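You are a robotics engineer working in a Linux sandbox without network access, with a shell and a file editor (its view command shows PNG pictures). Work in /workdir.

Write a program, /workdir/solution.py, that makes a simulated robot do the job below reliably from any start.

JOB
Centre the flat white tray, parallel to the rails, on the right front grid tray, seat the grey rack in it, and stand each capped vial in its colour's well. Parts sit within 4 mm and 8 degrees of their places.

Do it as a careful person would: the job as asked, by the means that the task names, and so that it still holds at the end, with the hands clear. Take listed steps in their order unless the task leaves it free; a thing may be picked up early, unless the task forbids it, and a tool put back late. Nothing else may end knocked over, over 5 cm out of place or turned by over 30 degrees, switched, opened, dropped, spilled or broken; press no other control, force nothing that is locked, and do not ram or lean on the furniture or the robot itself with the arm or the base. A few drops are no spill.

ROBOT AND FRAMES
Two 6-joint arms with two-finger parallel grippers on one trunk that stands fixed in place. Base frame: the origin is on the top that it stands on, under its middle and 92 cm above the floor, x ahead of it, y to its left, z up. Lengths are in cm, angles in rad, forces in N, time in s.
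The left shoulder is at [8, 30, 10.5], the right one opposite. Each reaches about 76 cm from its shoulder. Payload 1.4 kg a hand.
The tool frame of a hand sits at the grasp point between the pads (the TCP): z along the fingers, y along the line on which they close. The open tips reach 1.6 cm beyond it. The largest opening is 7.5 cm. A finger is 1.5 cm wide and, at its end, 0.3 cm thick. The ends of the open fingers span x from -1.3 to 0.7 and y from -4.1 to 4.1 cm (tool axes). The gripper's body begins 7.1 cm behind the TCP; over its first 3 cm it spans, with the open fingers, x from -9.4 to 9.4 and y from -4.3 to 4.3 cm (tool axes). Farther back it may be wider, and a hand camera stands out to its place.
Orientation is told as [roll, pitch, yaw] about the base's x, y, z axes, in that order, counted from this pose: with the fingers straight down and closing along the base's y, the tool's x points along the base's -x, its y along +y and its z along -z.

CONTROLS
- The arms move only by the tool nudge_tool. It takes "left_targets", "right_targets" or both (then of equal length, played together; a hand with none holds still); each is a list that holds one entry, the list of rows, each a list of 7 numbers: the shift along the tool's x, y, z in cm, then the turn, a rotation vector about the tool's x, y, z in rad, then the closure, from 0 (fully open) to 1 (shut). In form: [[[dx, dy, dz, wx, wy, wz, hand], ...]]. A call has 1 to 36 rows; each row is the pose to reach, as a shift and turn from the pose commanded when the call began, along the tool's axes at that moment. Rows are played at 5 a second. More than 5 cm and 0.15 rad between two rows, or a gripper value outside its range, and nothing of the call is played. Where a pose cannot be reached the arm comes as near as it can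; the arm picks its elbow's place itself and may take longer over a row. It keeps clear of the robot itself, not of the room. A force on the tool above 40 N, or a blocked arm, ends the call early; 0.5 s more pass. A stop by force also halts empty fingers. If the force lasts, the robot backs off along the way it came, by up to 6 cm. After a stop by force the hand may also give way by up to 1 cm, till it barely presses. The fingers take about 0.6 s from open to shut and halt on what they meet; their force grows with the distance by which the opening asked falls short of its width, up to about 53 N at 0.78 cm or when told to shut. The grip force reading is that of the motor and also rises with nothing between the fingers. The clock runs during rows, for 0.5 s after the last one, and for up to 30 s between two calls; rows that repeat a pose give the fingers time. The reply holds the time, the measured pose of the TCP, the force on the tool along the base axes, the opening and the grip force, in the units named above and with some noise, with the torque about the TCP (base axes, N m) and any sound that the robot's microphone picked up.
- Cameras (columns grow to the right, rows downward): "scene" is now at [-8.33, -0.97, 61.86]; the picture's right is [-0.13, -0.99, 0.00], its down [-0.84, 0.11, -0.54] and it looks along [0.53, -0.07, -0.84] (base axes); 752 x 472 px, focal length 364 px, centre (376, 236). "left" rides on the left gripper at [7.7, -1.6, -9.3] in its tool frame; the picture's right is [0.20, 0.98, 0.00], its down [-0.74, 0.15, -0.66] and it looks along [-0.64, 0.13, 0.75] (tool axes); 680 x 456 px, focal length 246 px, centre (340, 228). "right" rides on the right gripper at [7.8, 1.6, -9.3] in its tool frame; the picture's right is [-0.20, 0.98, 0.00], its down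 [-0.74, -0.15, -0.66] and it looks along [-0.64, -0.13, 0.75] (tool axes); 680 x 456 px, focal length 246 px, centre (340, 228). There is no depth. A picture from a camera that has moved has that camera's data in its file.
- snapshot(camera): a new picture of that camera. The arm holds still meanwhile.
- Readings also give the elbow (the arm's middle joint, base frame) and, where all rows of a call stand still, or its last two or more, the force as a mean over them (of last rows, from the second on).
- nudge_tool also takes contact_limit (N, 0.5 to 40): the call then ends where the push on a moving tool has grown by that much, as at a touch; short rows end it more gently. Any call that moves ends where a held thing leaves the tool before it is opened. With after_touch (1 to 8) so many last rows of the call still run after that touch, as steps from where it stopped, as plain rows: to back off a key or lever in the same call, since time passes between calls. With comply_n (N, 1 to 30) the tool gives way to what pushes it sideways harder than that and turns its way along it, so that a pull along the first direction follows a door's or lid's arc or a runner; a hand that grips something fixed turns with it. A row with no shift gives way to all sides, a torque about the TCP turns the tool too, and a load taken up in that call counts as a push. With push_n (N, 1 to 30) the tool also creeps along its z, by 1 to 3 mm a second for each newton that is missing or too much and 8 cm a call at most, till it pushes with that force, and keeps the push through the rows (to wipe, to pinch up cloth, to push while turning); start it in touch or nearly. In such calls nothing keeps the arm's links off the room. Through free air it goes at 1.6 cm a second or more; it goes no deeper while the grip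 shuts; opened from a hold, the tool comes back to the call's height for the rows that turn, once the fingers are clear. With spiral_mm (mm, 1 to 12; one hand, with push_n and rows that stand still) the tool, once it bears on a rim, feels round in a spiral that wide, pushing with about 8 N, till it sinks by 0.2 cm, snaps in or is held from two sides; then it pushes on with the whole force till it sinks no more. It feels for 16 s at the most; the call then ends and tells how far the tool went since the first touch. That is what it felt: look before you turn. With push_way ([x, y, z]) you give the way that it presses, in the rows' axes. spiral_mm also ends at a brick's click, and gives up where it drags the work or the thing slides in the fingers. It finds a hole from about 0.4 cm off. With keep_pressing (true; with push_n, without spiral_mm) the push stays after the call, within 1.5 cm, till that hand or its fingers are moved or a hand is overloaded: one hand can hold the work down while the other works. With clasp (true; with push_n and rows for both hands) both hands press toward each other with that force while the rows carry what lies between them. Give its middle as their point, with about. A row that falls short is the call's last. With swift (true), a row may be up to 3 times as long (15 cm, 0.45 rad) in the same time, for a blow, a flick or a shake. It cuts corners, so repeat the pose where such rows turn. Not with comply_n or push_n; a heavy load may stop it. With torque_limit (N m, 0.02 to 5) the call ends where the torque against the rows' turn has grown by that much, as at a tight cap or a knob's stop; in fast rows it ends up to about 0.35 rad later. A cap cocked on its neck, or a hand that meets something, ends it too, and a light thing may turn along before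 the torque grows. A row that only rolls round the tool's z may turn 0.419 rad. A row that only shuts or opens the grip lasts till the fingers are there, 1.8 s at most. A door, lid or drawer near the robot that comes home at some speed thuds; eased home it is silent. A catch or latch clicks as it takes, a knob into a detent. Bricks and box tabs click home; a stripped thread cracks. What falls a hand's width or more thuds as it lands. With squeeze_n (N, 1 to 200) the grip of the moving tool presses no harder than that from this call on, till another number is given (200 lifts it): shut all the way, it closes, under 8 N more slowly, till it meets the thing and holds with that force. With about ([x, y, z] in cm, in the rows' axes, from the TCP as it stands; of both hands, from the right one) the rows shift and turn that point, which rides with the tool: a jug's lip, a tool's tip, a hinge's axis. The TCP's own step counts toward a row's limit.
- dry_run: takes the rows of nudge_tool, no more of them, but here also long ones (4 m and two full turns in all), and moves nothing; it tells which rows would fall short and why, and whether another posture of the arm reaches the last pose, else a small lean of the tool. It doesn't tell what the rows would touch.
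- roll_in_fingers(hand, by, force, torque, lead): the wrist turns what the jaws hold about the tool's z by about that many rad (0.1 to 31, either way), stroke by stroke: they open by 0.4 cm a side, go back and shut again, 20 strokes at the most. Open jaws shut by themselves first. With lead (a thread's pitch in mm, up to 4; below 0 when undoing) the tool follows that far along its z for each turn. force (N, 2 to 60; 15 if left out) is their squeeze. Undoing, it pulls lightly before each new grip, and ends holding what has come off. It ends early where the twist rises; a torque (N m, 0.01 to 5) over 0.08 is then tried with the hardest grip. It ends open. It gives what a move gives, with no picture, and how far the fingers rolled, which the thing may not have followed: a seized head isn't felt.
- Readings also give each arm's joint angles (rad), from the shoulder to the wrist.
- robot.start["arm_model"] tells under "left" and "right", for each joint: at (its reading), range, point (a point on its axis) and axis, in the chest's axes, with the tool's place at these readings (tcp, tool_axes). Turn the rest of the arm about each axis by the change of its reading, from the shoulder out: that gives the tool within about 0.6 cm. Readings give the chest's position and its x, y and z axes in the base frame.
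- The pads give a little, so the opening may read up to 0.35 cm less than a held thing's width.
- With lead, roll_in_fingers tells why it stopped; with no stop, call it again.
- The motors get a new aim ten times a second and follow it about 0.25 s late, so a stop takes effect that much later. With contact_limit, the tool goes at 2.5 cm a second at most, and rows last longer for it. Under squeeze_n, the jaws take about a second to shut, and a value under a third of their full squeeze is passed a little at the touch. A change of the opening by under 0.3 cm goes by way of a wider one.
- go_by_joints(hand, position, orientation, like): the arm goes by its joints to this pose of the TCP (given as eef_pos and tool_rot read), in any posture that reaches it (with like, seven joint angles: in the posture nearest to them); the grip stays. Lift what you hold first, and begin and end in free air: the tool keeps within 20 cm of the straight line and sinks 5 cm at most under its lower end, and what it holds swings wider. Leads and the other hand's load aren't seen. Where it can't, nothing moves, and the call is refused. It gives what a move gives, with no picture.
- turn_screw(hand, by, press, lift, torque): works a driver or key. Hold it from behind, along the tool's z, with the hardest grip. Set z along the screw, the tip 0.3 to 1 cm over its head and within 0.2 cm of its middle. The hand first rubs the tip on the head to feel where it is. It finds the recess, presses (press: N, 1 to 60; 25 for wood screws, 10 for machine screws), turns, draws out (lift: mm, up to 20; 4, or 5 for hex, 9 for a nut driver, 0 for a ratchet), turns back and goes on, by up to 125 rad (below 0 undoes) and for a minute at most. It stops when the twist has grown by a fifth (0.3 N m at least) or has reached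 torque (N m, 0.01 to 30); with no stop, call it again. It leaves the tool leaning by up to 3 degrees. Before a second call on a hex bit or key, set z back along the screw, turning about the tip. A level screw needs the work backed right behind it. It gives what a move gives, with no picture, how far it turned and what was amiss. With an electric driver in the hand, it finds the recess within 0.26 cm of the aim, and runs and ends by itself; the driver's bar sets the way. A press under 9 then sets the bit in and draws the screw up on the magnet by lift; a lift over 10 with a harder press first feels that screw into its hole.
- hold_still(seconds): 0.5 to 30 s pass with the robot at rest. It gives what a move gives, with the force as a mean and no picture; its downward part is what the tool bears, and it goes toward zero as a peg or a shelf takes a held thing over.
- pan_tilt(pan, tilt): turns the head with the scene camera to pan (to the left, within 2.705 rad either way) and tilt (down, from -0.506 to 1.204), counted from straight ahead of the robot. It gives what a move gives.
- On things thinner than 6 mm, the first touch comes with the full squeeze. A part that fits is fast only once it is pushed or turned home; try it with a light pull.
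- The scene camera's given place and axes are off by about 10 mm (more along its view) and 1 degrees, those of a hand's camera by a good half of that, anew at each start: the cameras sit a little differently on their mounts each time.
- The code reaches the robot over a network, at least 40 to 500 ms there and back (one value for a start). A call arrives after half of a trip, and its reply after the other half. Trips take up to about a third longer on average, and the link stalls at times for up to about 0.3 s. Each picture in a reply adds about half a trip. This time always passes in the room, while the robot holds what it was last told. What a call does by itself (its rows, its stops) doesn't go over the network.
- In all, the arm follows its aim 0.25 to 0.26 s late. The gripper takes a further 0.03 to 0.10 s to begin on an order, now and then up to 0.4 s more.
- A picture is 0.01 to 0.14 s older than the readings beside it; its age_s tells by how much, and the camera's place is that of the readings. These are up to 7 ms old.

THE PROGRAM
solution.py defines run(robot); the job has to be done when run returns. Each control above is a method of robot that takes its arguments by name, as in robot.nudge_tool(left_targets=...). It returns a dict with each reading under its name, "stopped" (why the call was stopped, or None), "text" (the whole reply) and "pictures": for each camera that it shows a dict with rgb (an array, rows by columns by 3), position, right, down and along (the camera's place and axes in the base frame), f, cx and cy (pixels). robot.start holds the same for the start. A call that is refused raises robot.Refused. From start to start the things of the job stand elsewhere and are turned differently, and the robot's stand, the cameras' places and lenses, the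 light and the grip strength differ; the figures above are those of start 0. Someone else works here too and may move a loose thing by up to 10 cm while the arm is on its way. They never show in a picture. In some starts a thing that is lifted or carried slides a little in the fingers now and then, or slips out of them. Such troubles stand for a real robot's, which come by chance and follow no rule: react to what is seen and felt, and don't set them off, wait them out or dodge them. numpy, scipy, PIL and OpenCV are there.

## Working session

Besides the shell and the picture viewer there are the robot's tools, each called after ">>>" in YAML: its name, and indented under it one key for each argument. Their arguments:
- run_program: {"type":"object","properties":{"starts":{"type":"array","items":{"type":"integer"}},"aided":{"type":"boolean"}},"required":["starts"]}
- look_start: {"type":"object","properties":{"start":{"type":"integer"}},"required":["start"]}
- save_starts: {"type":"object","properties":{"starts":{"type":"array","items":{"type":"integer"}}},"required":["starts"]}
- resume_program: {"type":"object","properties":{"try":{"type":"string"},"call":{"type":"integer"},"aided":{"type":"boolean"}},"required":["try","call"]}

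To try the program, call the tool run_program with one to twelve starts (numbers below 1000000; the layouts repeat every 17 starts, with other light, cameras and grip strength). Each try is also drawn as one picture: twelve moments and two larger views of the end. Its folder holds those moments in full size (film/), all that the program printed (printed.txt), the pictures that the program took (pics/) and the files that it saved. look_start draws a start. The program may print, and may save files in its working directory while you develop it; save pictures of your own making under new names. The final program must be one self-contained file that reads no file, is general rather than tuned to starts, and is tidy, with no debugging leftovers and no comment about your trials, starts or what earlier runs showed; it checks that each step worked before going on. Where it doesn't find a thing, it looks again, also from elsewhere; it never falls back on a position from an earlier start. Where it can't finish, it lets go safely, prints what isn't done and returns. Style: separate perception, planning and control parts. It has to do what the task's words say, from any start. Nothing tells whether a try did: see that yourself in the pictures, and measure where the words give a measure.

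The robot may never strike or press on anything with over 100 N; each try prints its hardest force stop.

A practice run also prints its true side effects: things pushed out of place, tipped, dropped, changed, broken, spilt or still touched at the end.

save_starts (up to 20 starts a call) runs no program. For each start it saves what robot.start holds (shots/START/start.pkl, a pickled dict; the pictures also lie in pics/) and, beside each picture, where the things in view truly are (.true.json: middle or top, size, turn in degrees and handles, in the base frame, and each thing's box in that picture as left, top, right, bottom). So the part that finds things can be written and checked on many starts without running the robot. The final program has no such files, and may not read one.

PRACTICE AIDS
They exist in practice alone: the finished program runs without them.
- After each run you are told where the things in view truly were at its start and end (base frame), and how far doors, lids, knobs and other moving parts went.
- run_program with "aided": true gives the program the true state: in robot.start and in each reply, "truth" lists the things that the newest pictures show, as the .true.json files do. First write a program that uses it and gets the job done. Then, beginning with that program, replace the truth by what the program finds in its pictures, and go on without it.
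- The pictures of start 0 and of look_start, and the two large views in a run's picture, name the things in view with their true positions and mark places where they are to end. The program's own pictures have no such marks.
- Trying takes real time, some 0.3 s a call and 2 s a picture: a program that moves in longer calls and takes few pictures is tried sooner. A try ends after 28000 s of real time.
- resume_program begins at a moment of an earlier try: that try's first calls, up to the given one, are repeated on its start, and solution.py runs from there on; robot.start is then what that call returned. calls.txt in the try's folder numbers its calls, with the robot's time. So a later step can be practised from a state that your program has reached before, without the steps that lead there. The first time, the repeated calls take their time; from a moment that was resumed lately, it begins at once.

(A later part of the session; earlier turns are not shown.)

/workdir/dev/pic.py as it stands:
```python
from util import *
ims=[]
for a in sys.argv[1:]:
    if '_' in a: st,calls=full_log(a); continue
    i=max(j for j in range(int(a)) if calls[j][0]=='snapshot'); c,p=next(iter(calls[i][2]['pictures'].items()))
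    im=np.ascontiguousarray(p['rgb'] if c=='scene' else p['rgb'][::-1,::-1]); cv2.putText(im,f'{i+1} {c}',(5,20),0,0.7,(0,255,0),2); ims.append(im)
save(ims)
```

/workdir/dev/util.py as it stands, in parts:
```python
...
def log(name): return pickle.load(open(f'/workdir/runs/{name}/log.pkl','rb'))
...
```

>>> run_program:
  starts: [17,22,23,26,27,29]
  aided: true

```text
start 17: the program ran to its end; ended at 697 s after 331 calls; force stops 0; side effects: none; picture: runs/018_start17/film.png
truly, at the start (base frame, cm): flat white tray middle [46.3, -37.0, 0.9], turned -90.0 degrees; grey sample rack middle [19.5, -27.0, 1.2], turned -86.0 degrees; green-capped vial middle [23.3, 28.3, 2.6], turned -56.0 degrees; red-capped vial middle [17.8, 19.5, 2.6], turned -103.0 degrees; purple-capped vial middle [19.9, 11.8, 2.6], turned -72.0 degrees; yellow-capped vial middle [25.8, 19.5, 2.6], turned -112.0 degrees; blue-capped vial middle [22.7, 4.0, 2.6], turned -70.0 degrees; orange-capped vial middle [21.3, -7.4, 2.6], turned -57.0 degrees; lane stop peg middle [37.0, 40.5, 0.8], slid to 0.0 (shut 0.0, open 2.5); left grid tray middle [46.6, 14.6, 1.4], turned -90.0 degrees; central grid tray middle [46.6, -7.6, 1.4], turned -90.0 degrees; glass vial middle [64.3, 33.1, 1.9], turned -151.0 degrees; glass vial middle [64.3, 36.3, 1.9], turned 172.0 degrees; glass vial middle [64.3, 39.6, 1.9], turned 135.0 degrees; glass vial middle [67.9, 33.1, 1.9], turned 71.0 degrees; glass vial middle [67.9, 36.3, 1.9], turned 34.0 degrees
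truly, at the end (base frame, cm): flat white tray middle [46.8, -7.5, 3.7], turned -90.0 degrees; grey sample rack middle [46.9, -7.5, 4.5], turned -90.0 degrees; green-capped vial middle [46.9, -9.8, 6.7], turned 16.0 degrees; red-capped vial middle [47.0, 3.7, 6.7], turned -88.0 degrees; purple-capped vial middle [46.8, -18.8, 6.7], turned 21.0 degrees; yellow-capped vial middle [46.9, -5.3, 6.7], turned -139.0 degrees; blue-capped vial middle [46.8, -14.3, 6.7], turned -70.0 degrees; orange-capped vial middle [47.0, -0.8, 6.7], turned 17.0 degrees; infeed switch middle [17.8, -57.5, 7.1], turned to 0.0 degrees (shut 0.0, open 60.0); outfeed switch middle [17.8, -66.0, 7.1], turned to 0.0 degrees (shut 0.0, open 60.0); main switch middle [25.2, -57.5, 7.1], turned to 60.0 degrees (shut 0.0, open 60.0); fill button middle [25.2, -66.0, 6.8], slid to -0.0 (shut 0.0, open 0.4); turntable switch middle [17.8, -74.4, 7.1], turned to 0.0 degrees (shut 0.0, open 60.0); rubber stopper middle [5.2, -56.7, 0.9], turned -90.0 degrees; glass vial middle [6.0, -67.0, 2.4], turned -102.0 degrees; rubber stopper middle [4.4, -54.1, 0.9], turned -90.0 degrees
truly, parts that move: lane stop peg slides from 0 (shut) to 25 (open) mm: 0 at the start, 0 to 0 on the way, 0 at the end; main switch turns from 0 (shut) to 60 (open) degrees: 60 at the start, 60 to 60 on the way, 60 at the end; infeed switch turns from 0 (shut) to 60 (open) degrees: 0 at the start, 0 to 0 on the way, 0 at the end; outfeed switch turns from 0 (shut) to 60 (open) degrees: 0 at the start, 0 to 0 on the way, 0 at the end; fill button slides from 0 (shut) to 4 (open) mm: -0 at the start, -0 to -0 on the way, -0 at the end; turntable switch turns from 0 (shut) to 60 (open) degrees: 0 at the start, 0 to 0 on the way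, 0 at the end

start 22: the program ran to its end; ended at 839 s after 382 calls; force stops 0; side effects: none; picture: runs/018_start22/film.png
truly, at the start (base frame, cm): flat white tray middle [46.3, -42.0, 0.9], turned -90.0 degrees; grey sample rack middle [15.5, -21.1, 1.2], turned -90.0 degrees; green-capped vial middle [13.6, 12.9, 2.6], turned -116.0 degrees; red-capped vial middle [13.2, 1.9, 2.6], turned -21.0 degrees; purple-capped vial middle [21.0, 10.5, 2.6], turned -96.0 degrees; yellow-capped vial middle [20.7, 2.3, 2.6], turned 1.0 degrees; blue-capped vial middle [21.8, -4.7, 2.6], turned -77.0 degrees; orange-capped vial middle [25.6, -13.8, 2.6], turned -89.0 degrees; lane stop peg middle [37.0, 35.5, 0.8], slid to 0.0 (shut 0.0, open 2.5); central grid tray middle [46.6, -12.6, 1.4], turned -90.0 degrees; left grid tray middle [46.6, 9.6, 1.4], turned -90.0 degrees; glass vial middle [64.3, 28.1, 1.9], turned -151.0 degrees; glass vial middle [64.3, 31.3, 1.9], turned 172.0 degrees; glass vial middle [64.3, 34.6, 1.9], turned 135.0 degrees; glass vial middle [67.9, 28.1, 1.9], turned 71.0 degrees; glass vial middle [67.9, 31.3, 1.9], turned 34.0 degrees
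truly, at the end (base frame, cm): flat white tray middle [46.6, -12.4, 3.7], turned -90.0 degrees; grey sample rack middle [46.7, -12.4, 4.5], turned -90.0 degrees; green-capped vial middle [46.7, -14.7, 6.7], turned -143.0 degrees; red-capped vial middle [46.7, -1.2, 6.7], turned 114.0 degrees; purple-capped vial middle [46.7, -23.7, 6.7], turned -36.0 degrees; yellow-capped vial middle [46.6, -10.2, 6.7], turned 46.0 degrees; blue-capped vial middle [46.7, -19.2, 6.7], turned -16.0 degrees; orange-capped vial middle [46.6, -5.7, 6.7], turned -102.0 degrees; infeed switch middle [17.8, -62.5, 7.1], turned to 0.0 degrees (shut 0.0, open 60.0); outfeed switch middle [17.8, -71.0, 7.1], turned to 0.0 degrees (shut 0.0, open 60.0); main switch middle [25.2, -62.5, 7.1], turned to 60.0 degrees (shut 0.0, open 60.0); rubber stopper middle [5.2, -61.7, 0.9], turned -90.0 degrees; rubber stopper middle [4.4, -59.1, 0.9], turned -90.0 degrees; rubber stopper middle [3.0, -63.3, 0.9], turned -90.0 degrees; steel dish middle [3.0, -61.0, 0.9], turned -90.0 degrees; glass vial middle [6.0, -72.0, 2.4], turned -102.0 degrees
truly, parts that move: lane stop peg slides from 0 (shut) to 25 (open) mm: 0 at the start, 0 to 0 on the way, 0 at the end; infeed switch turns from 0 (shut) to 60 (open) degrees: 0 at the start, 0 to 0 on the way, 0 at the end; outfeed switch turns from 0 (shut) to 60 (open) degrees: 0 at the start, 0 to 0 on the way, 0 at the end; main switch turns from 0 (shut) to 60 (open) degrees: 60 at the start, 60 to 60 on the way, 60 at the end

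start 23: the program ran to its end; ended at 742 s after 312 calls; force stops 0; side effects: none; picture: runs/018_start23/film.png
truly, at the start (base frame, cm): flat white tray middle [46.3, -62.0, 0.9], turned -90.0 degrees; grey sample rack middle [17.7, -47.5, 1.2], turned -73.0 degrees; green-capped vial middle [12.3, -12.2, 2.6], turned 36.0 degrees; red-capped vial middle [26.7, -9.3, 2.6], turned -112.0 degrees; purple-capped vial middle [24.2, -15.1, 2.6], turned -61.0 degrees; yellow-capped vial middle [14.0, -24.9, 2.6], turned -178.0 degrees; blue-capped vial middle [24.5, -20.9, 2.6], turned -94.0 degrees; orange-capped vial middle [18.9, -23.9, 2.6], turned -83.0 degrees; central grid tray middle [46.6, -32.6, 1.4], turned -90.0 degrees; lane stop peg middle [37.0, 15.5, 0.8], slid to 0.0 (shut 0.0, open 2.5); left grid tray middle [46.6, -10.4, 1.4], turned -90.0 degrees; glass vial middle [64.3, 14.6, 1.9], turned 135.0 degrees; glass vial middle [64.3, 11.3, 1.9], turned 172.0 degrees; glass vial middle [67.9, 14.6, 1.9], turned -3.0 degrees; glass vial middle [64.3, 8.1, 1.9], turned -151.0 degrees; glass vial middle [67.9, 11.3, 1.9], turned 34.0 degrees
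truly, at the end (base frame, cm): flat white tray middle [46.7, -32.5, 3.7], turned -90.0 degrees; grey sample rack middle [46.5, -32.4, 4.5], turned -90.0 degrees; green-capped vial middle [46.5, -34.6, 6.7], turned -160.0 degrees; red-capped vial middle [46.6, -21.2, 6.7], turned -123.0 degrees; purple-capped vial middle [46.5, -43.6, 6.7], turned -152.0 degrees; yellow-capped vial middle [14.0, -24.9, 2.6], turned -178.0 degrees; blue-capped vial middle [46.5, -39.3, 6.7], turned -170.0 degrees; orange-capped vial middle [46.6, -25.7, 6.7], turned -114.0 degrees; lane stop peg middle [37.0, 15.5, 0.8], slid to 0.0 (shut 0.0, open 2.5); infeed switch middle [17.8, -82.5, 7.1], turned to 0.0 degrees (shut 0.0, open 60.0); rubber stopper middle [4.4, -79.1, 0.9], turned -90.0 degrees; rubber stopper middle [1.6, -79.1, 0.9], turned -90.0 degrees; rubber stopper middle [5.2, -81.7, 0.9], turned -90.0 degrees; steel dish middle [3.0, -81.0, 0.9], turned -90.0 degrees; rubber stopper middle [0.8, -81.7, 0.9], turned -90.0 degrees; rubber stopper middle [3.0, -83.3, 0.9], turned -90.0 degrees
truly, parts that move: lane stop peg slides from 0 (shut) to 25 (open) mm: 0 at the start, 0 to 0 on the way, 0 at the end; infeed switch turns from 0 (shut) to 60 (open) degrees: 0 at the start, 0 to 0 on the way, 0 at the end; main switch turns from 0 (shut) to 60 (open) degrees: 60 at the start, 60 to 60 on the way, 60 at the end; outfeed switch turns from 0 (shut) to 60 (open) degrees: 0 at the start, 0 to 0 on the way, 0 at the end; turntable switch turns from 0 (shut) to 60 (open) degrees: 0 at the start, 0 to 0 on the way, 0 at the end; fill button slides from 0 (shut) to 4 (open) mm: -0 at the start, -0 to -0 on the way, -0 at the end; reset button slides from 0 (shut) to 4 (open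) mm: -0 at the start, -0 to -0 on the way, -0 at the end
115 Setback: it was lost from sight
121 Setback: things had moved when the hand came
218 Setback: no hand can take it from where it is
311 Setback: no hand can take it from where it is
311 Setback: no hand can take it from where it is
311 Setback: no hand can take it from where it is
311 Setback: no hand can take it from where it is
311 Setback: no hand can take it from where it is
311 Setback: no hand can take it from where it is
311 Setback: no hand can take it from where it is
312 Not done: the yellow vial is not in its place.

start 26: the program ran to its end; ended at 746 s after 324 calls; force stops 0; side effects: none; picture: runs/018_start26/film.png
truly, at the start (base frame, cm): flat white tray middle [46.3, -32.0, 0.9], turned -90.0 degrees; grey sample rack middle [19.3, -21.3, 1.2], turned -98.0 degrees; green-capped vial middle [11.2, 15.5, 2.6], turned -78.0 degrees; red-capped vial middle [19.7, 22.2, 2.6], turned -76.0 degrees; purple-capped vial middle [25.5, 27.7, 2.6], turned -70.0 degrees; yellow-capped vial middle [27.1, -0.1, 2.6], turned 168.0 degrees; blue-capped vial middle [21.1, 12.8, 2.6], turned -90.0 degrees; orange-capped vial middle [19.5, 7.1, 2.6], turned -123.0 degrees; left grid tray middle [46.6, 19.6, 1.4], turned -90.0 degrees; lane stop peg middle [37.0, 45.5, 0.8], slid to 0.0 (shut 0.0, open 2.5); main switch middle [25.2, -52.5, 7.1], turned to 60.0 degrees (shut 0.0, open 60.0); glass vial middle [64.3, 38.1, 1.9], turned -151.0 degrees; glass vial middle [64.3, 41.3, 1.9], turned 172.0 degrees; central grid tray middle [46.6, -2.6, 1.4], turned -90.0 degrees; glass vial middle [67.9, 38.1, 1.9], turned 71.0 degrees; infeed switch middle [17.8, -52.5, 7.1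], turned to 0.0 degrees (shut 0.0, open 60.0)
truly, at the end (base frame, cm): flat white tray middle [46.8, -2.4, 3.7], turned -90.0 degrees; grey sample rack middle [46.6, -2.7, 4.5], turned -90.0 degrees; green-capped vial middle [46.7, -5.0, 6.7], turned -33.0 degrees; red-capped vial middle [46.5, 8.6, 6.7], turned 14.0 degrees; purple-capped vial middle [46.7, -14.0, 6.7], turned -39.0 degrees; yellow-capped vial middle [46.6, -0.4, 6.7], turned -134.0 degrees; blue-capped vial middle [46.6, -9.5, 6.7], turned -14.0 degrees; orange-capped vial middle [46.6, 4.0, 6.7], turned -123.0 degrees; outfeed switch middle [17.8, -61.0, 7.1], turned to 0.0 degrees (shut 0.0, open 60.0); infeed switch middle [17.8, -52.5, 7.1], turned to 0.0 degrees (shut 0.0, open 60.0); turntable switch middle [17.8, -69.4, 7.1], turned to 0.0 degrees (shut 0.0, open 60.0); fill button middle [25.2, -61.0, 6.8], slid to -0.0 (shut 0.0, open 0.4); main switch middle [25.2, -52.5, 7.1], turned to 60.0 degrees (shut 0.0, open 60.0); glass vial middle [6.0, -62.0, 2.4], turned -102.0 degrees; reset button middle [25.2, -69.4, 6.8], slid to -0.0 (shut 0.0, open 0.4); glass vial middle [4.0, -68.0, 2.4], turned -65.0 degrees
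truly, parts that move: lane stop peg slides from 0 (shut) to 25 (open) mm: 0 at the start, 0 to 0 on the way, 0 at the end; main switch turns from 0 (shut) to 60 (open) degrees: 60 at the start, 60 to 60 on the way, 60 at the end; infeed switch turns from 0 (shut) to 60 (open) degrees: 0 at the start, 0 to 0 on the way, 0 at the end; fill button slides from 0 (shut) to 4 (open) mm: -0 at the start, -0 to -0 on the way, -0 at the end; outfeed switch turns from 0 (shut) to 60 (open) degrees: 0 at the start, 0 to 0 on the way, 0 at the end; turntable switch turns from 0 (shut) to 60 (open) degrees: 0 at the start, 0 to 0 on the way, 0 at the end; reset button slides from 0 (shut) to 4 (open) mm: -0 at the start, -0 to -0 on the way, -0 at the end

start 27: the program ran to its end; ended at 251 s after 78 calls; force stops 0; side effects: none; picture: runs/018_start27/film.png
truly, at the start (base frame, cm): flat white tray middle [46.3, -22.0, 0.9], turned -90.0 degrees; grey sample rack middle [14.6, -1.1, 1.2], turned -86.0 degrees; red-capped vial middle [15.0, 18.2, 2.6], turned 124.0 degrees; purple-capped vial middle [24.9, 28.4, 2.6], turned -82.0 degrees; yellow-capped vial middle [23.1, 21.8, 2.6], turned -67.0 degrees; blue-capped vial middle [24.4, 3.7, 2.6], turned -67.0 degrees; orange-capped vial middle [24.5, 9.8, 2.6], turned -85.0 degrees; left grid tray middle [46.6, 29.6, 1.4], turned -90.0 degrees; central grid tray middle [46.6, 7.4, 1.4], turned -90.0 degrees; infeed switch middle [17.8, -42.5, 7.1], turned to 0.0 degrees (shut 0.0, open 60.0); fill button middle [25.2, -51.0, 6.8], slid to -0.0 (shut 0.0, open 0.4); lane stop peg middle [37.0, 55.5, 0.8], slid to 0.0 (shut 0.0, open 2.5); outfeed switch middle [17.8, -51.0, 7.1], turned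 to 0.0 degrees (shut 0.0, open 60.0); reset button middle [25.2, -59.4, 6.8], slid to -0.0 (shut 0.0, open 0.4); glass vial middle [64.3, 51.3, 1.9], turned 172.0 degrees; glass vial middle [64.3, 54.6, 1.9], turned 135.0 degrees
truly, at the end (base frame, cm): flat white tray middle [47.3, 7.7, 3.7], turned -90.0 degrees; grey sample rack middle [14.6, -1.1, 1.2], turned -86.0 degrees; green-capped vial middle [18.7, 41.4, 2.6], turned -85.0 degrees; red-capped vial middle [15.0, 18.2, 2.6], turned 124.0 degrees; purple-capped vial middle [24.9, 28.4, 2.6], turned -82.0 degrees; yellow-capped vial middle [23.1, 21.8, 2.6], turned -67.0 degrees; blue-capped vial middle [24.4, 3.7, 2.6], turned -67.0 degrees; orange-capped vial middle [24.5, 9.8, 2.6], turned -85.0 degrees; turntable switch middle [17.8, -59.4, 7.1], turned to 0.0 degrees (shut 0.0, open 60.0); outfeed switch middle [17.8, -51.0, 7.1], turned to 0.0 degrees (shut 0.0, open 60.0); light switch middle [17.8, -67.9, 7.1], turned to 60.0 degrees (shut 0.0, open 60.0); reset button middle [25.2, -59.4, 6.8], slid to -0.0 (shut 0.0, open 0.4); emergency stop button middle [25.2, -67.9, 8.8], slid to 0.0 (shut 0.0, open 0.8); fill button middle [25.2, -51.0, 6.8], slid to -0.0 (shut 0.0, open 0.4); infeed switch middle [17.8, -42.5, 7.1], turned to 0.0 degrees (shut 0.0, open 60.0); glass vial middle [6.0, -64.0, 2.4], turned -28.0 degrees
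truly, parts that move: infeed switch turns from 0 (shut) to 60 (open) degrees: 0 at the start, 0 to 0 on the way, 0 at the end; fill button slides from 0 (shut) to 4 (open) mm: -0 at the start, -0 to -0 on the way, -0 at the end; lane stop peg slides from 0 (shut) to 25 (open) mm: 0 at the start, 0 to 0 on the way, 0 at the end; outfeed switch turns from 0 (shut) to 60 (open) degrees: 0 at the start, 0 to 0 on the way, 0 at the end; reset button slides from 0 (shut) to 4 (open) mm: -0 at the start, -0 to -0 on the way, -0 at the end; turntable switch turns from 0 (shut) to 60 (open) degrees: 0 at the start, 0 to 0 on the way, 0 at the end; light switch turns from 0 (shut) to 60 (open) degrees: 60 at the start, 60 to 60 on the way, 60 at the end; emergency stop button slides from 0 (shut) to 8 (open) mm: 0 at the start, 0 to 0 on the way, 0 at the end
72 Setback: it is not between the fingers
78 Setback: no hand can take it from where it is
78 Setback: no hand can take it from where it is
78 Setback: no hand can take it from where it is
78 Setback: no hand can take it from where it is
78 Setback: no hand can take it from where it is
78 Setback: no hand can take it from where it is
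78 Setback: no hand can take it from where it is
78 Not done: the white tray is not in its place.
78 Not done: the grey rack is not in its place.
78 Not done: the red vial is not in its place.
78 Not done: the orange vial is not in its place.
78 Not done: the yellow vial is not in its place.
78 Not done: the green vial is not in its place.
78 Not done: the blue vial is not in its place.
78 Not done: the purple vial is not in its place.

start 29: the program ran to its end; ended at 740 s after 321 calls; force stops 0; side effects: none; picture: runs/018_start29/film.png
truly, at the start (base frame, cm): flat white tray middle [46.3, -42.0, 0.9], turned -90.0 degrees; grey sample rack middle [26.3, -28.4, 1.2], turned -90.0 degrees; green-capped vial middle [25.0, 24.3, 2.6], turned 122.0 degrees; red-capped vial middle [21.3, 11.6, 2.6], turned -103.0 degrees; purple-capped vial middle [16.4, -0.7, 2.6], turned -107.0 degrees; yellow-capped vial middle [15.7, -10.3, 2.6], turned -85.0 degrees; blue-capped vial middle [26.5, 3.9, 2.6], turned -60.0 degrees; orange-capped vial middle [25.8, -9.9, 2.6], turned -114.0 degrees; lane stop peg middle [37.0, 35.5, 0.8], slid to 0.0 (shut 0.0, open 2.5); central grid tray middle [46.6, -12.6, 1.4], turned -90.0 degrees; left grid tray middle [46.6, 9.6, 1.4], turned -90.0 degrees; glass vial middle [64.3, 28.1, 1.9], turned -151.0 degrees; glass vial middle [64.3, 31.3, 1.9], turned 172.0 degrees; glass vial middle [64.3, 34.6, 1.9], turned 135.0 degrees; glass vial middle [67.9, 28.1, 1.9], turned 71.0 degrees; glass vial middle [67.9, 31.3, 1.9], turned 34.0 degrees
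truly, at the end (base frame, cm): flat white tray middle [46.5, -12.7, 3.7], turned -90.0 degrees; grey sample rack middle [46.4, -12.8, 4.5], turned -90.0 degrees; green-capped vial middle [46.4, -15.1, 6.7], turned 123.0 degrees; red-capped vial middle [46.2, -1.6, 6.7], turned -73.0 degrees; purple-capped vial middle [46.5, -24.1, 6.7], turned 163.0 degrees; yellow-capped vial middle [46.3, -10.5, 6.7], turned -84.0 degrees; blue-capped vial middle [46.3, -19.6, 6.7], turned -150.0 degrees; orange-capped vial middle [46.3, -6.1, 6.7], turned -39.0 degrees; infeed switch middle [17.8, -62.5, 7.1], turned to 0.0 degrees (shut 0.0, open 60.0); main switch middle [25.2, -62.5, 7.1], turned to 60.0 degrees (shut 0.0, open 60.0); outfeed switch middle [17.8, -71.0, 7.1], turned to 0.0 degrees (shut 0.0, open 60.0); fill button middle [25.2, -71.0, 6.8], slid to -0.0 (shut 0.0, open 0.4); rubber stopper middle [5.2, -61.7, 0.9], turned -90.0 degrees; rubber stopper middle [4.4, -59.1, 0.9], turned -90.0 degrees; steel dish middle [3.0, -61.0, 0.9], turned -90.0 degrees; rubber stopper middle [3.0, -63.3, 0.9], turned -90.0 degrees
truly, parts that move: lane stop peg slides from 0 (shut) to 25 (open) mm: 0 at the start, 0 to 0 on the way, 0 at the end; infeed switch turns from 0 (shut) to 60 (open) degrees: 0 at the start, 0 to 0 on the way, 0 at the end; main switch turns from 0 (shut) to 60 (open) degrees: 60 at the start, 60 to 60 on the way, 60 at the end; outfeed switch turns from 0 (shut) to 60 (open) degrees: 0 at the start, 0 to 0 on the way, 0 at the end; fill button slides from 0 (shut) to 4 (open) mm: -0 at the start, -0 to -0 on the way, -0 at the end
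164 Setback: it was gone when the hand came
```

```bash
cd /workdir/runs; cut -c1-170 018_start27/trace.txt | sed -n 5,32p; echo; awk '$1>=85 && $1<=126' 018_start23/trace.txt | cut -c1-170;  awk '$1>=158 && $1<=180' 018_start29/trace.txt | cut -c1-170; grep -h "SLID" 018_*/trace.txt | cut -c1-170; grep -c "lower False" 018_*/trace.txt; grep "====\|----" 018_start22/trace.txt
```

```text
44 search ['white tray', 'grey rack', 'red vial']
48   locate True white [ -0.42 -29.68   0.13  -0.3   -0.39  -0.19] (275, 0.92) (275, 0.92) T [ -0.3 -29.4] z0.9 f0.0 y0 t0
48   locate True grey [-32.42  -8.58   0.11  -0.07  -0.06   3.92] (333, 0.99) (333, 0.99) T [-32.   -8.5] z1.2 f0.0 y4 t0
50 pick right white tray 90/-30 [-3.67 -0.4 ] ====
53   locate True white [ -0.5  -29.75   0.05   0.36   0.09   0.02] (175, 0.87) (175, 0.87) T [ -0.3 -29.4] z0.9 f0.0 y0 t0
54   reach 0.12 [-0.07  0.04 -0.09]
55   track True white [ -0.6  -29.75   0.05   0.38  -0.03   0.1 ] (158, 0.85) (158, 0.85) T [ -0.3 -29.4] z0.9 f0.0 y0 t0
56   lower True [ 0.05 -0.    0.15] z 2.39 [0.0, 0.2, -0.5]
57   track True white [ -0.64 -29.75   0.06   0.33  -0.12  -0.07] (132, 0.77) (132, 0.77) T [ -0.3 -29.4] z0.9 f0.0 y0 t0
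58   grasp 2.07
59   follow_held white [ -0.54 -29.74   0.02   0.41   0.42   0.14] (94, 0.66) (94, 0.66) T [ -0.3 -29.4] z0.9 f0.0 y0 t0 
62   reach 0.3 [-0.2  -0.11  0.  ]
63   follow_held white [ -0.75 -29.85   3.01   0.21   0.71   0.19] (92, 0.64) (92, 0.64) T [ -0.6 -29.6] z3.9 f2.8 y0 t0 
66   follow_held white [-0.63 -0.22  4.22 -1.18  1.97  0.17] (89, 0.62) (89, 0.63) T [-0.7  0. ] z5.1 f3.6 y0 t2 
66   carry 90/-29
67   follow_held white [-0.63 -0.22  4.22 -1.18  2.02  0.18] (91, 0.63) (91, 0.63) T [-0.7  0. ] z5.1 f3.6 y0 t2 
67   fit grid [ 0.02 -0.05 -0.03  0.42  0.29 -0.17]
72   reach 0.15 [0.13 0.11 0.12]
72 !!!! Setback: it is not between the fingers
74 search ['white tray']
78   locate True white [ 3.38  1.4   0.1   0.1  -0.41  0.17] (240, 0.8) (240, 0.8) T [0.6 0.3] z3.7 f2.8 y0 t0
78 !!!! Setback: no hand can take it from where it is
78 !!!! Setback: no hand can take it from where it is
78 !!!! Setback: no hand can take it from where it is
78 !!!! Setback: no hand can take it from where it is
78 !!!! Setback: no hand can take it from where it is
78 !!!! Setback: no hand can take it from where it is
78 !!!! Setback: no hand can take it from where it is

85   lower True [-0.11  0.05  0.01] z 2.35 [-0.7, 0.1, 0.4]
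86   track True white [ -0.34 -29.53  -0.03  -0.69  -0.12  -0.07] (95, 0.69) (95, 0.69) T [ -0.3 -29.4] z0.9 f0.0 y0 t0
87   grasp 2.08
88   follow_held white [ -0.42 -29.53  -0.03  -0.53  -0.06  -0.02] (84, 0.68) (84, 0.68) T [ -0.4 -29.4] z0.9 f0.0 y0 t0 
92   reach 0.3 [-0.02 -0.    0.03]
93   follow_held white [ -0.44 -29.52   2.99  -0.44   0.07   0.04] (86, 0.69) (86, 0.7) T [ -0.5 -29.5] z3.8 f2.9 y0 t0 
96   follow_held white [ 0.34  0.09  5.71  0.41 -1.05  0.13] (78, 0.63) (78, 0.63) T [0.3 0.1] z6.7 f5.4 y0 t1 
96   carry -90/-20
97   follow_held white [ 0.34  0.09  5.71  0.37 -1.03  0.11] (78, 0.63) (78, 0.63) T [0.3 0.1] z6.7 f5.4 y0 t1 
97   fit grid False
98   reach 0.15 [ 0.05  0.09 -0.  ]
99   follow_held white [ 0.06  0.11  3.41  0.25 -0.22  0.12] (79, 0.63) (84, 0.67) T [0.  0.1] z4.4 f3.3 y0 t1 
99   fit grid [ 0.08  0.07  0.03 -0.25 -0.07  0.03]
100   reach 0.08 [-0.    0.02 -0.11]
101   lower True [-0.03 -0.1   0.13] z 5.25 [-0.7, -0.1, -2.4]
102   lower True [ 0.02 -0.05  0.16] z 5.05 [0.7, 0.2, -3.1]
109   fit grid [ 0.04  0.03 -0.   -0.1  -0.12  0.01]
109   locate True white [ 0.02  0.    2.72  0.06 -0.16 -0.05] (337, 0.96) (337, 0.96) T [0.1 0.1] z3.7 f2.8 y0 t0
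109   judge white tray True
111 pick right grey rack -73/0 [0. 0.] ====
113   locate True grey [-28.95 -14.99   0.07  -0.13  -0.01  17.32] (272, 1.0) (272, 1.0) T [-28.9 -14.9] z1.2 f0.0 y17 t0
114   reach 0.12 [-0.06  0.02 -0.  ]
115   track False grey [-28.95 -14.99   0.07  -0.13  -0.01  17.32] (272, 1.0) (17, 0.06) T [-28.5 -22.2] z1.2 f0.0 y18 t0
115 !!!! Setback: it was lost from sight
119 pick right grey rack -73/0 [0. 0.] ====
121   locate True grey [-28.51 -22.3    0.08  -0.13   0.01  17.73] (336, 1.0) (336, 1.0) T [-28.5 -22.2] z1.2 f0.0 y18 t0
121 !!!! Setback: things had moved when the hand came
125 pick right grey rack -72/0 [0. 0.] ====
160   track True grey [-0.27 -0.31  3.25 -0.05 -0.04  0.34] (200, 1.0) (200, 1.0) T [-0.2 -0.1] z4.5 f3.3 y0 t0
160   locate True red [-0.33 10.92  3.93 -0.06  0.02  0.34] (50, 0.94) (50, 0.94) T [-0.3 11.1] z6.7 f4.1 y17 t0
160   judge red vial True
162 pick right orange vial 0/-20 [-0.27  0.  ] ====
164   locate False orange [-31.88  24.6    0.     0.     0.     0.  ] (0, 0.0) (0, 0) T [-20.8   2.7] z2.6 f0.0 y-24 t0
164 !!!! Setback: it was gone when the hand came
168 pick right yellow vial 0/-20 [-0.27  0.  ] ====
170   locate True yellow [-30.87   2.28  -0.07   0.05  -0.1   -0.  ] (75, 0.82) (75, 0.82) T [-30.9   2.3] z2.6 f0.0 y5 t0
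171   reach 0.12 [ 0.03 -0.02 -0.03]
172   track True yellow [-30.8    2.29  -0.04   0.11  -0.26   0.  ] (83, 0.88) (83, 0.88) T [-30.9   2.3] z2.6 f0.0 y5 t0
173   lower True [0.02 0.   0.09] z 3.76 [0.8, 1.6, 0.2]
174   track True yellow [-30.76   2.3   -0.01   0.2   -0.5    0.  ] (82, 0.87) (82, 0.87) T [-30.9   2.3] z2.6 f0.0 y5 t0
175   grasp 2.34
176   follow_held yellow [-30.72   2.28   0.     0.21  -1.1    0.  ] (64, 0.8) (64, 0.8) T [-30.9   2.2] z2.6 f0.0 y5 t0 
178   reach 0.3 [-0.09  0.04 -0.04]
179   follow_held yellow [-30.86   2.33   2.96   0.23  -0.64   0.4 ] (58, 0.72) (59, 0.74) T [-30.9   2.2] z5.6 f3.0 y6 t0 
018_start17/trace.txt:1
018_start22/trace.txt:0
018_start23/trace.txt:0
018_start26/trace.txt:0
018_start27/trace.txt:0
018_start29/trace.txt:0
51 pick right white tray -90/0 [-3.67  0.  ] ====
86 pick right white tray -90/0 [-3.67  0.  ] ====
124 pick right white tray -90/10 [-3.67 -0.14] ====
160 pick right grey rack 90/-20 [-0.    2.23] ====
193 pick left red vial -165/-30 [0.39 0.1 ] ====
229 pick right orange vial 75/-30 [-0.1  -0.39] ====
259 pick right yellow vial 30/-30 [-0.35 -0.2 ] ====
290 pick right green vial 90/-30 [-0.  -0.4] ====
318 pick right blue vial 0/-30 [-0.4  0. ] ====
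351 pick right purple vial 0/-30 [-0.4  0. ] ====
```

```bash
cd /workdir/dev; python3 - <<'EOF'
from util import *
for name,a,b in(('018_start27',57,74),('017_start27',57,78)):
  st,calls=log(name)
  for i in range(a,b):
    n,kw,r=calls[i]
    if n=='nudge_tool': print(i+1,len(kw['right_targets'][0]),[v for k,v in r.items() if k.startswith('right_') and 'joint' not in k and 'elbow' not in k and 'mean' not in k or k in('time','stopped','sound','sounds')])
EOF
python3 pic.py 018_start27 59 67 017_start27 59 67
```

```text
58 3 [None, 202.0, [43.15, -22.02, 2.84], [-0.108, -0.541, 1.697], [0.2, 0.2, 1.0], [0.02, -0.12, -0.03], 2.07, 52.8]
60 8 [None, 205.2, [42.22, -22.21, 4.67], [-0.054, -0.539, 1.667], [0.5, -0.9, -3.6], [0.01, 0.07, 0.06], 2.07, 53.0]
61 10 [None, 208.1, [42.36, -22.31, 4.88], [-0.059, -0.531, 1.668], [-1.9, -0.2, -3.2], [0.0, 0.07, -0.03], 2.07, 53.0]
62 8 [None, 210.6, [42.88, -22.15, 5.86], [-0.105, -0.538, 1.695], [-0.4, -0.7, -3.0], [-0.03, 0.09, 0.02], 2.07, 53.0]
65 31 [None, 218.9, [42.44, 8.29, 7.82], [-0.061, -0.56, 1.674], [-1.6, -0.5, -3.8], [0.01, 0.1, -0.01], 2.07, 53.1]
68 10 [None, 223.2, [43.09, 8.4, 7.4], [-0.101, -0.592, 1.688], [-0.3, -0.6, -2.6], [-0.02, 0.11, -0.01], 0.96, 53.4]
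69 8 [None, 225.7, [43.2, 8.59, 7.28], [-0.112, -0.592, 1.693], [-0.6, -1.3, -3.0], [0.05, 0.12, -0.01], 0.96, 53.1]
70 8 [None, 228.2, [43.13, 8.6, 7.14], [-0.113, -0.591, 1.701], [-2.4, -2.5, -4.1], [-0.04, 0.07, 0.03], 0.96, 53.0]
71 8 [None, 230.7, [43.14, 8.54, 7.15], [-0.112, -0.59, 1.7], [-2.1, -3.1, -3.4], [0.1, -0.03, 0.05], 0.96, 53.5]
72 8 [None, 233.2, [43.18, 8.52, 7.06], [-0.112, -0.588, 1.693], [0.4, 0.8, -0.9], [-0.04, 0.02, 0.05], 0.96, 53.1]
73 3 [None, 234.9, [43.17, 8.55, 7.08], [-0.112, -0.59, 1.693], [1.8, 1.1, 0.3], [-0.01, 0.02, 0.03], 1.99, 0.1]
74 10 [None, 237.8, [43.3, 8.58, 12.18], [-0.143, -0.607, 1.71], [-3.9, -3.1, -1.9], [0.07, -0.06, 0.04], 1.99, 0.0]
59 3 [None, 205.4, [43.12, -21.99, 2.8], [-0.11, -0.541, 1.698], [0.8, -0.9, 1.1], [0.05, -0.15, -0.04], 2.12, 53.0]
61 8 [None, 208.5, [42.22, -22.14, 4.61], [-0.059, -0.537, 1.672], [0.7, -0.3, -4.2], [-0.01, 0.06, 0.04], 2.12, 53.2]
62 10 [None, 211.4, [42.46, -22.21, 5.08], [-0.073, -0.533, 1.677], [-0.4, -0.9, -3.1], [-0.01, 0.07, 0.03], 2.12, 53.0]
63 8 [None, 213.9, [42.78, -22.13, 5.53], [-0.093, -0.537, 1.685], [0.5, 0.2, -3.6], [-0.02, 0.12, 0.03], 2.12, 52.7]
64 8 [None, 216.4, [43.12, -22.06, 5.85], [-0.115, -0.539, 1.7], [0.3, -0.2, -3.4], [0.0, 0.09, 0.01], 2.12, 53.1]
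67 31 [None, 224.8, [42.52, 8.28, 8.27], [-0.075, -0.567, 1.681], [0.0, 0.1, -2.9], [0.0, 0.09, 0.01], 2.12, 53.2]
70 10 [None, 229.0, [42.88, 8.4, 6.81], [-0.1, -0.581, 1.69], [-2.2, -1.9, -4.7], [-0.03, 0.04, 0.01], 2.12, 53.0]
72 10 [None, 232.6, [43.0, 8.33, 6.88], [-0.103, -0.583, 1.688], [-2.8, -1.5, -3.5], [0.03, 0.07, 0.03], 2.12, 52.6]
73 6 [None, 234.7, [43.08, 8.43, 6.67], [-0.106, -0.585, 1.691], [2.5, 2.0, -2.3], [0.0, 0.12, -0.05], 2.12, 53.1]
74 3 [None, 236.2, [43.09, 8.47, 6.56], [-0.109, -0.585, 1.693], [2.0, 2.0, -1.5], [-0.04, 0.15, -0.03], 2.12, 53.1]
75 6 [None, 238.3, [43.12, 8.5, 6.44], [-0.11, -0.586, 1.693], [2.5, 1.6, -1.1], [0.01, 0.13, 0.0], 2.12, 52.4]
76 3 [None, 239.8, [43.12, 8.52, 6.43], [-0.11, -0.586, 1.693], [1.9, 1.2, 0.0], [0.01, 0.17, 0.0], 2.12, 52.6]
77 3 [None, 241.3, [43.13, 8.52, 6.42], [-0.11, -0.586, 1.693], [3.4, 1.9, 1.2], [-0.12, 0.2, -0.01], 2.12, 53.4]
78 2 [None, 242.6, [43.11, 8.45, 6.32], [-0.106, -0.586, 1.689], [-1.0, -1.8, -1.2], [0.07, 0.08, 0.02], 2.12, 53.1]
```

```bash
cd /workdir/dev; cat replay.py | head -70; python3 pic.py 018_start29 50 018_start23 50
```

```text
"""replay.py RUN [call numbers to draw]: re-run the job's code on recorded replies; keeps every fit in fits.pkl"""
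from util import *
import sol,traceback
class Done(BaseException): pass
class Replay:
    class Refused(Exception): pass
    def __init__(s,name): s.start,s.log=full_log(name); s.n=0; s.truth={}
    def __getattr__(s,name):
        def call(**kw):
            if s.n>=len(s.log): raise Done('end')
            n,k,r=s.log[s.n]
            if n!=name: raise Done(f'diverged at {s.n}: {name} for {n}')
            s.n+=1
            if isinstance(r,str): raise s.Refused(r)
            for t in r.get('truth') or []: s.truth[t['name'].split()[0].split('-')[0]]=t
            return r
        return call
def replay(name):
    import importlib.util
    src=open(sorted(glob.glob(f'/workdir/runs/{name}*'))[0]+'/solution.py').read().split('# ---- development only')[0]
    ns={'__name__':'old'}; exec(src,ns); R=Replay(name); fits=[]
    for c in('Tray','Rack','Vial'):
        def w(c=c,f=ns[c].fit):
            def g(s,view,belief,bodies=(),*a,**k):
                r=f(s,view,belief,bodies,*a,**k); i=max(j for j in range(R.n) if R.log[j][0]=='snapshot'); cam=R.log[i][1]['camera']; arm=getattr(job,cam) if cam!='scene' else None
                fits.append(dict(call=R.n,name=s.name,file=R.log[i][2]['pictures'][cam]['file'],pic={k:v for k,v in R.log[i][2]['pictures'][cam].items() if k!='rgb'},camera=view.camera.copy(),belief=tuple(belief),bodies=bodies,pose=r.pose,share=r.share,
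                  tool=arm and arm.tool,width=arm and arm.width,held=bool(arm and arm.load is s),truth=dict(R.truth),hand=cam)); return r
            return g
        ns[c].fit=w()
    moves=[]; fo=ns['Arm'].follow
    def follow(s,path,settling=False,**k):
        q0,b=s.joints,s.bias; fo(s,path,settling,**k); tool,points,axes=s.model.chain(s.joints)
        moves.append(dict(call=R.n,hand=s.hand,q0=q0,want=path[-1],bias=b,q=s.joints,settling=settling,by=sys._getframe(1).f_code.co_name,load=s.load and s.load.name,n=len(path),
            lever=(np.cross(UP, apply(tool, GRIPPER_CENTRE) - points) * axes).sum(1),J=np.cross(axes,tool[:3,3]-points)))
    ns['Arm'].follow=follow
    try: job=ns['Job'](R); ns['print']=lambda *a: None; job.do()
    except Done as e: print(e)
    except Exception as e: print('ended',repr(e))
    pickle.dump(moves,open(f'/workdir/dev/moves_{name}.pkl','wb')); pickle.dump(fits,open(f'/workdir/dev/fits_{name}.pkl','wb')); return fits
def fits_of(name):
    try: return pickle.load(open(f'/workdir/dev/fits_{name}.pkl','rb'))
    except FileNotFoundError: return replay(name)
def view_of(f):
    v=View(dict(f['pic'],rgb=np.array(Image.open(f['file']).convert('RGB')))); v.camera=f['camera']
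    if f['tool'] is not None:
        v.set_gripper([apply(f['tool'],hull) for hull in gripper_hulls(f['width'])])
    return v
def overlay(f,P=None,v=None):
    v=v or view_of(f); P=f['pose'] if P is None else P; im=v.rgb.copy(); im[cv2.Canny(v.covered*255,50,50)>0]=(0,200,255); eye=apply(inverse(P),v.eye)
    m=tray_outline(eye) if 'tray' in f['name'] else np.concatenate([circles(list(WELLS.values()),r,24) for r in RING_RADII]) if 'rack' in f['name'] else np.concatenate([rims(d,eye,24)[0] for d in (CAP,CAKE)])
    dots(im,v.project(apply(P,m[:,0])),(255,0,255)); im=np.ascontiguousarray(np.clip(im[::-1,::-1] if f['hand']!='scene' else im,0,255)); cv2.putText(im,str(f['call']),(5,20),0,0.7,(0,255,0),2); return im
if __name__=='__main__':
    F=fits_of(sys.argv[1]); save([overlay([f for f in F if f['call']==int(c)][-1]) for c in sys.argv[2:]])
```

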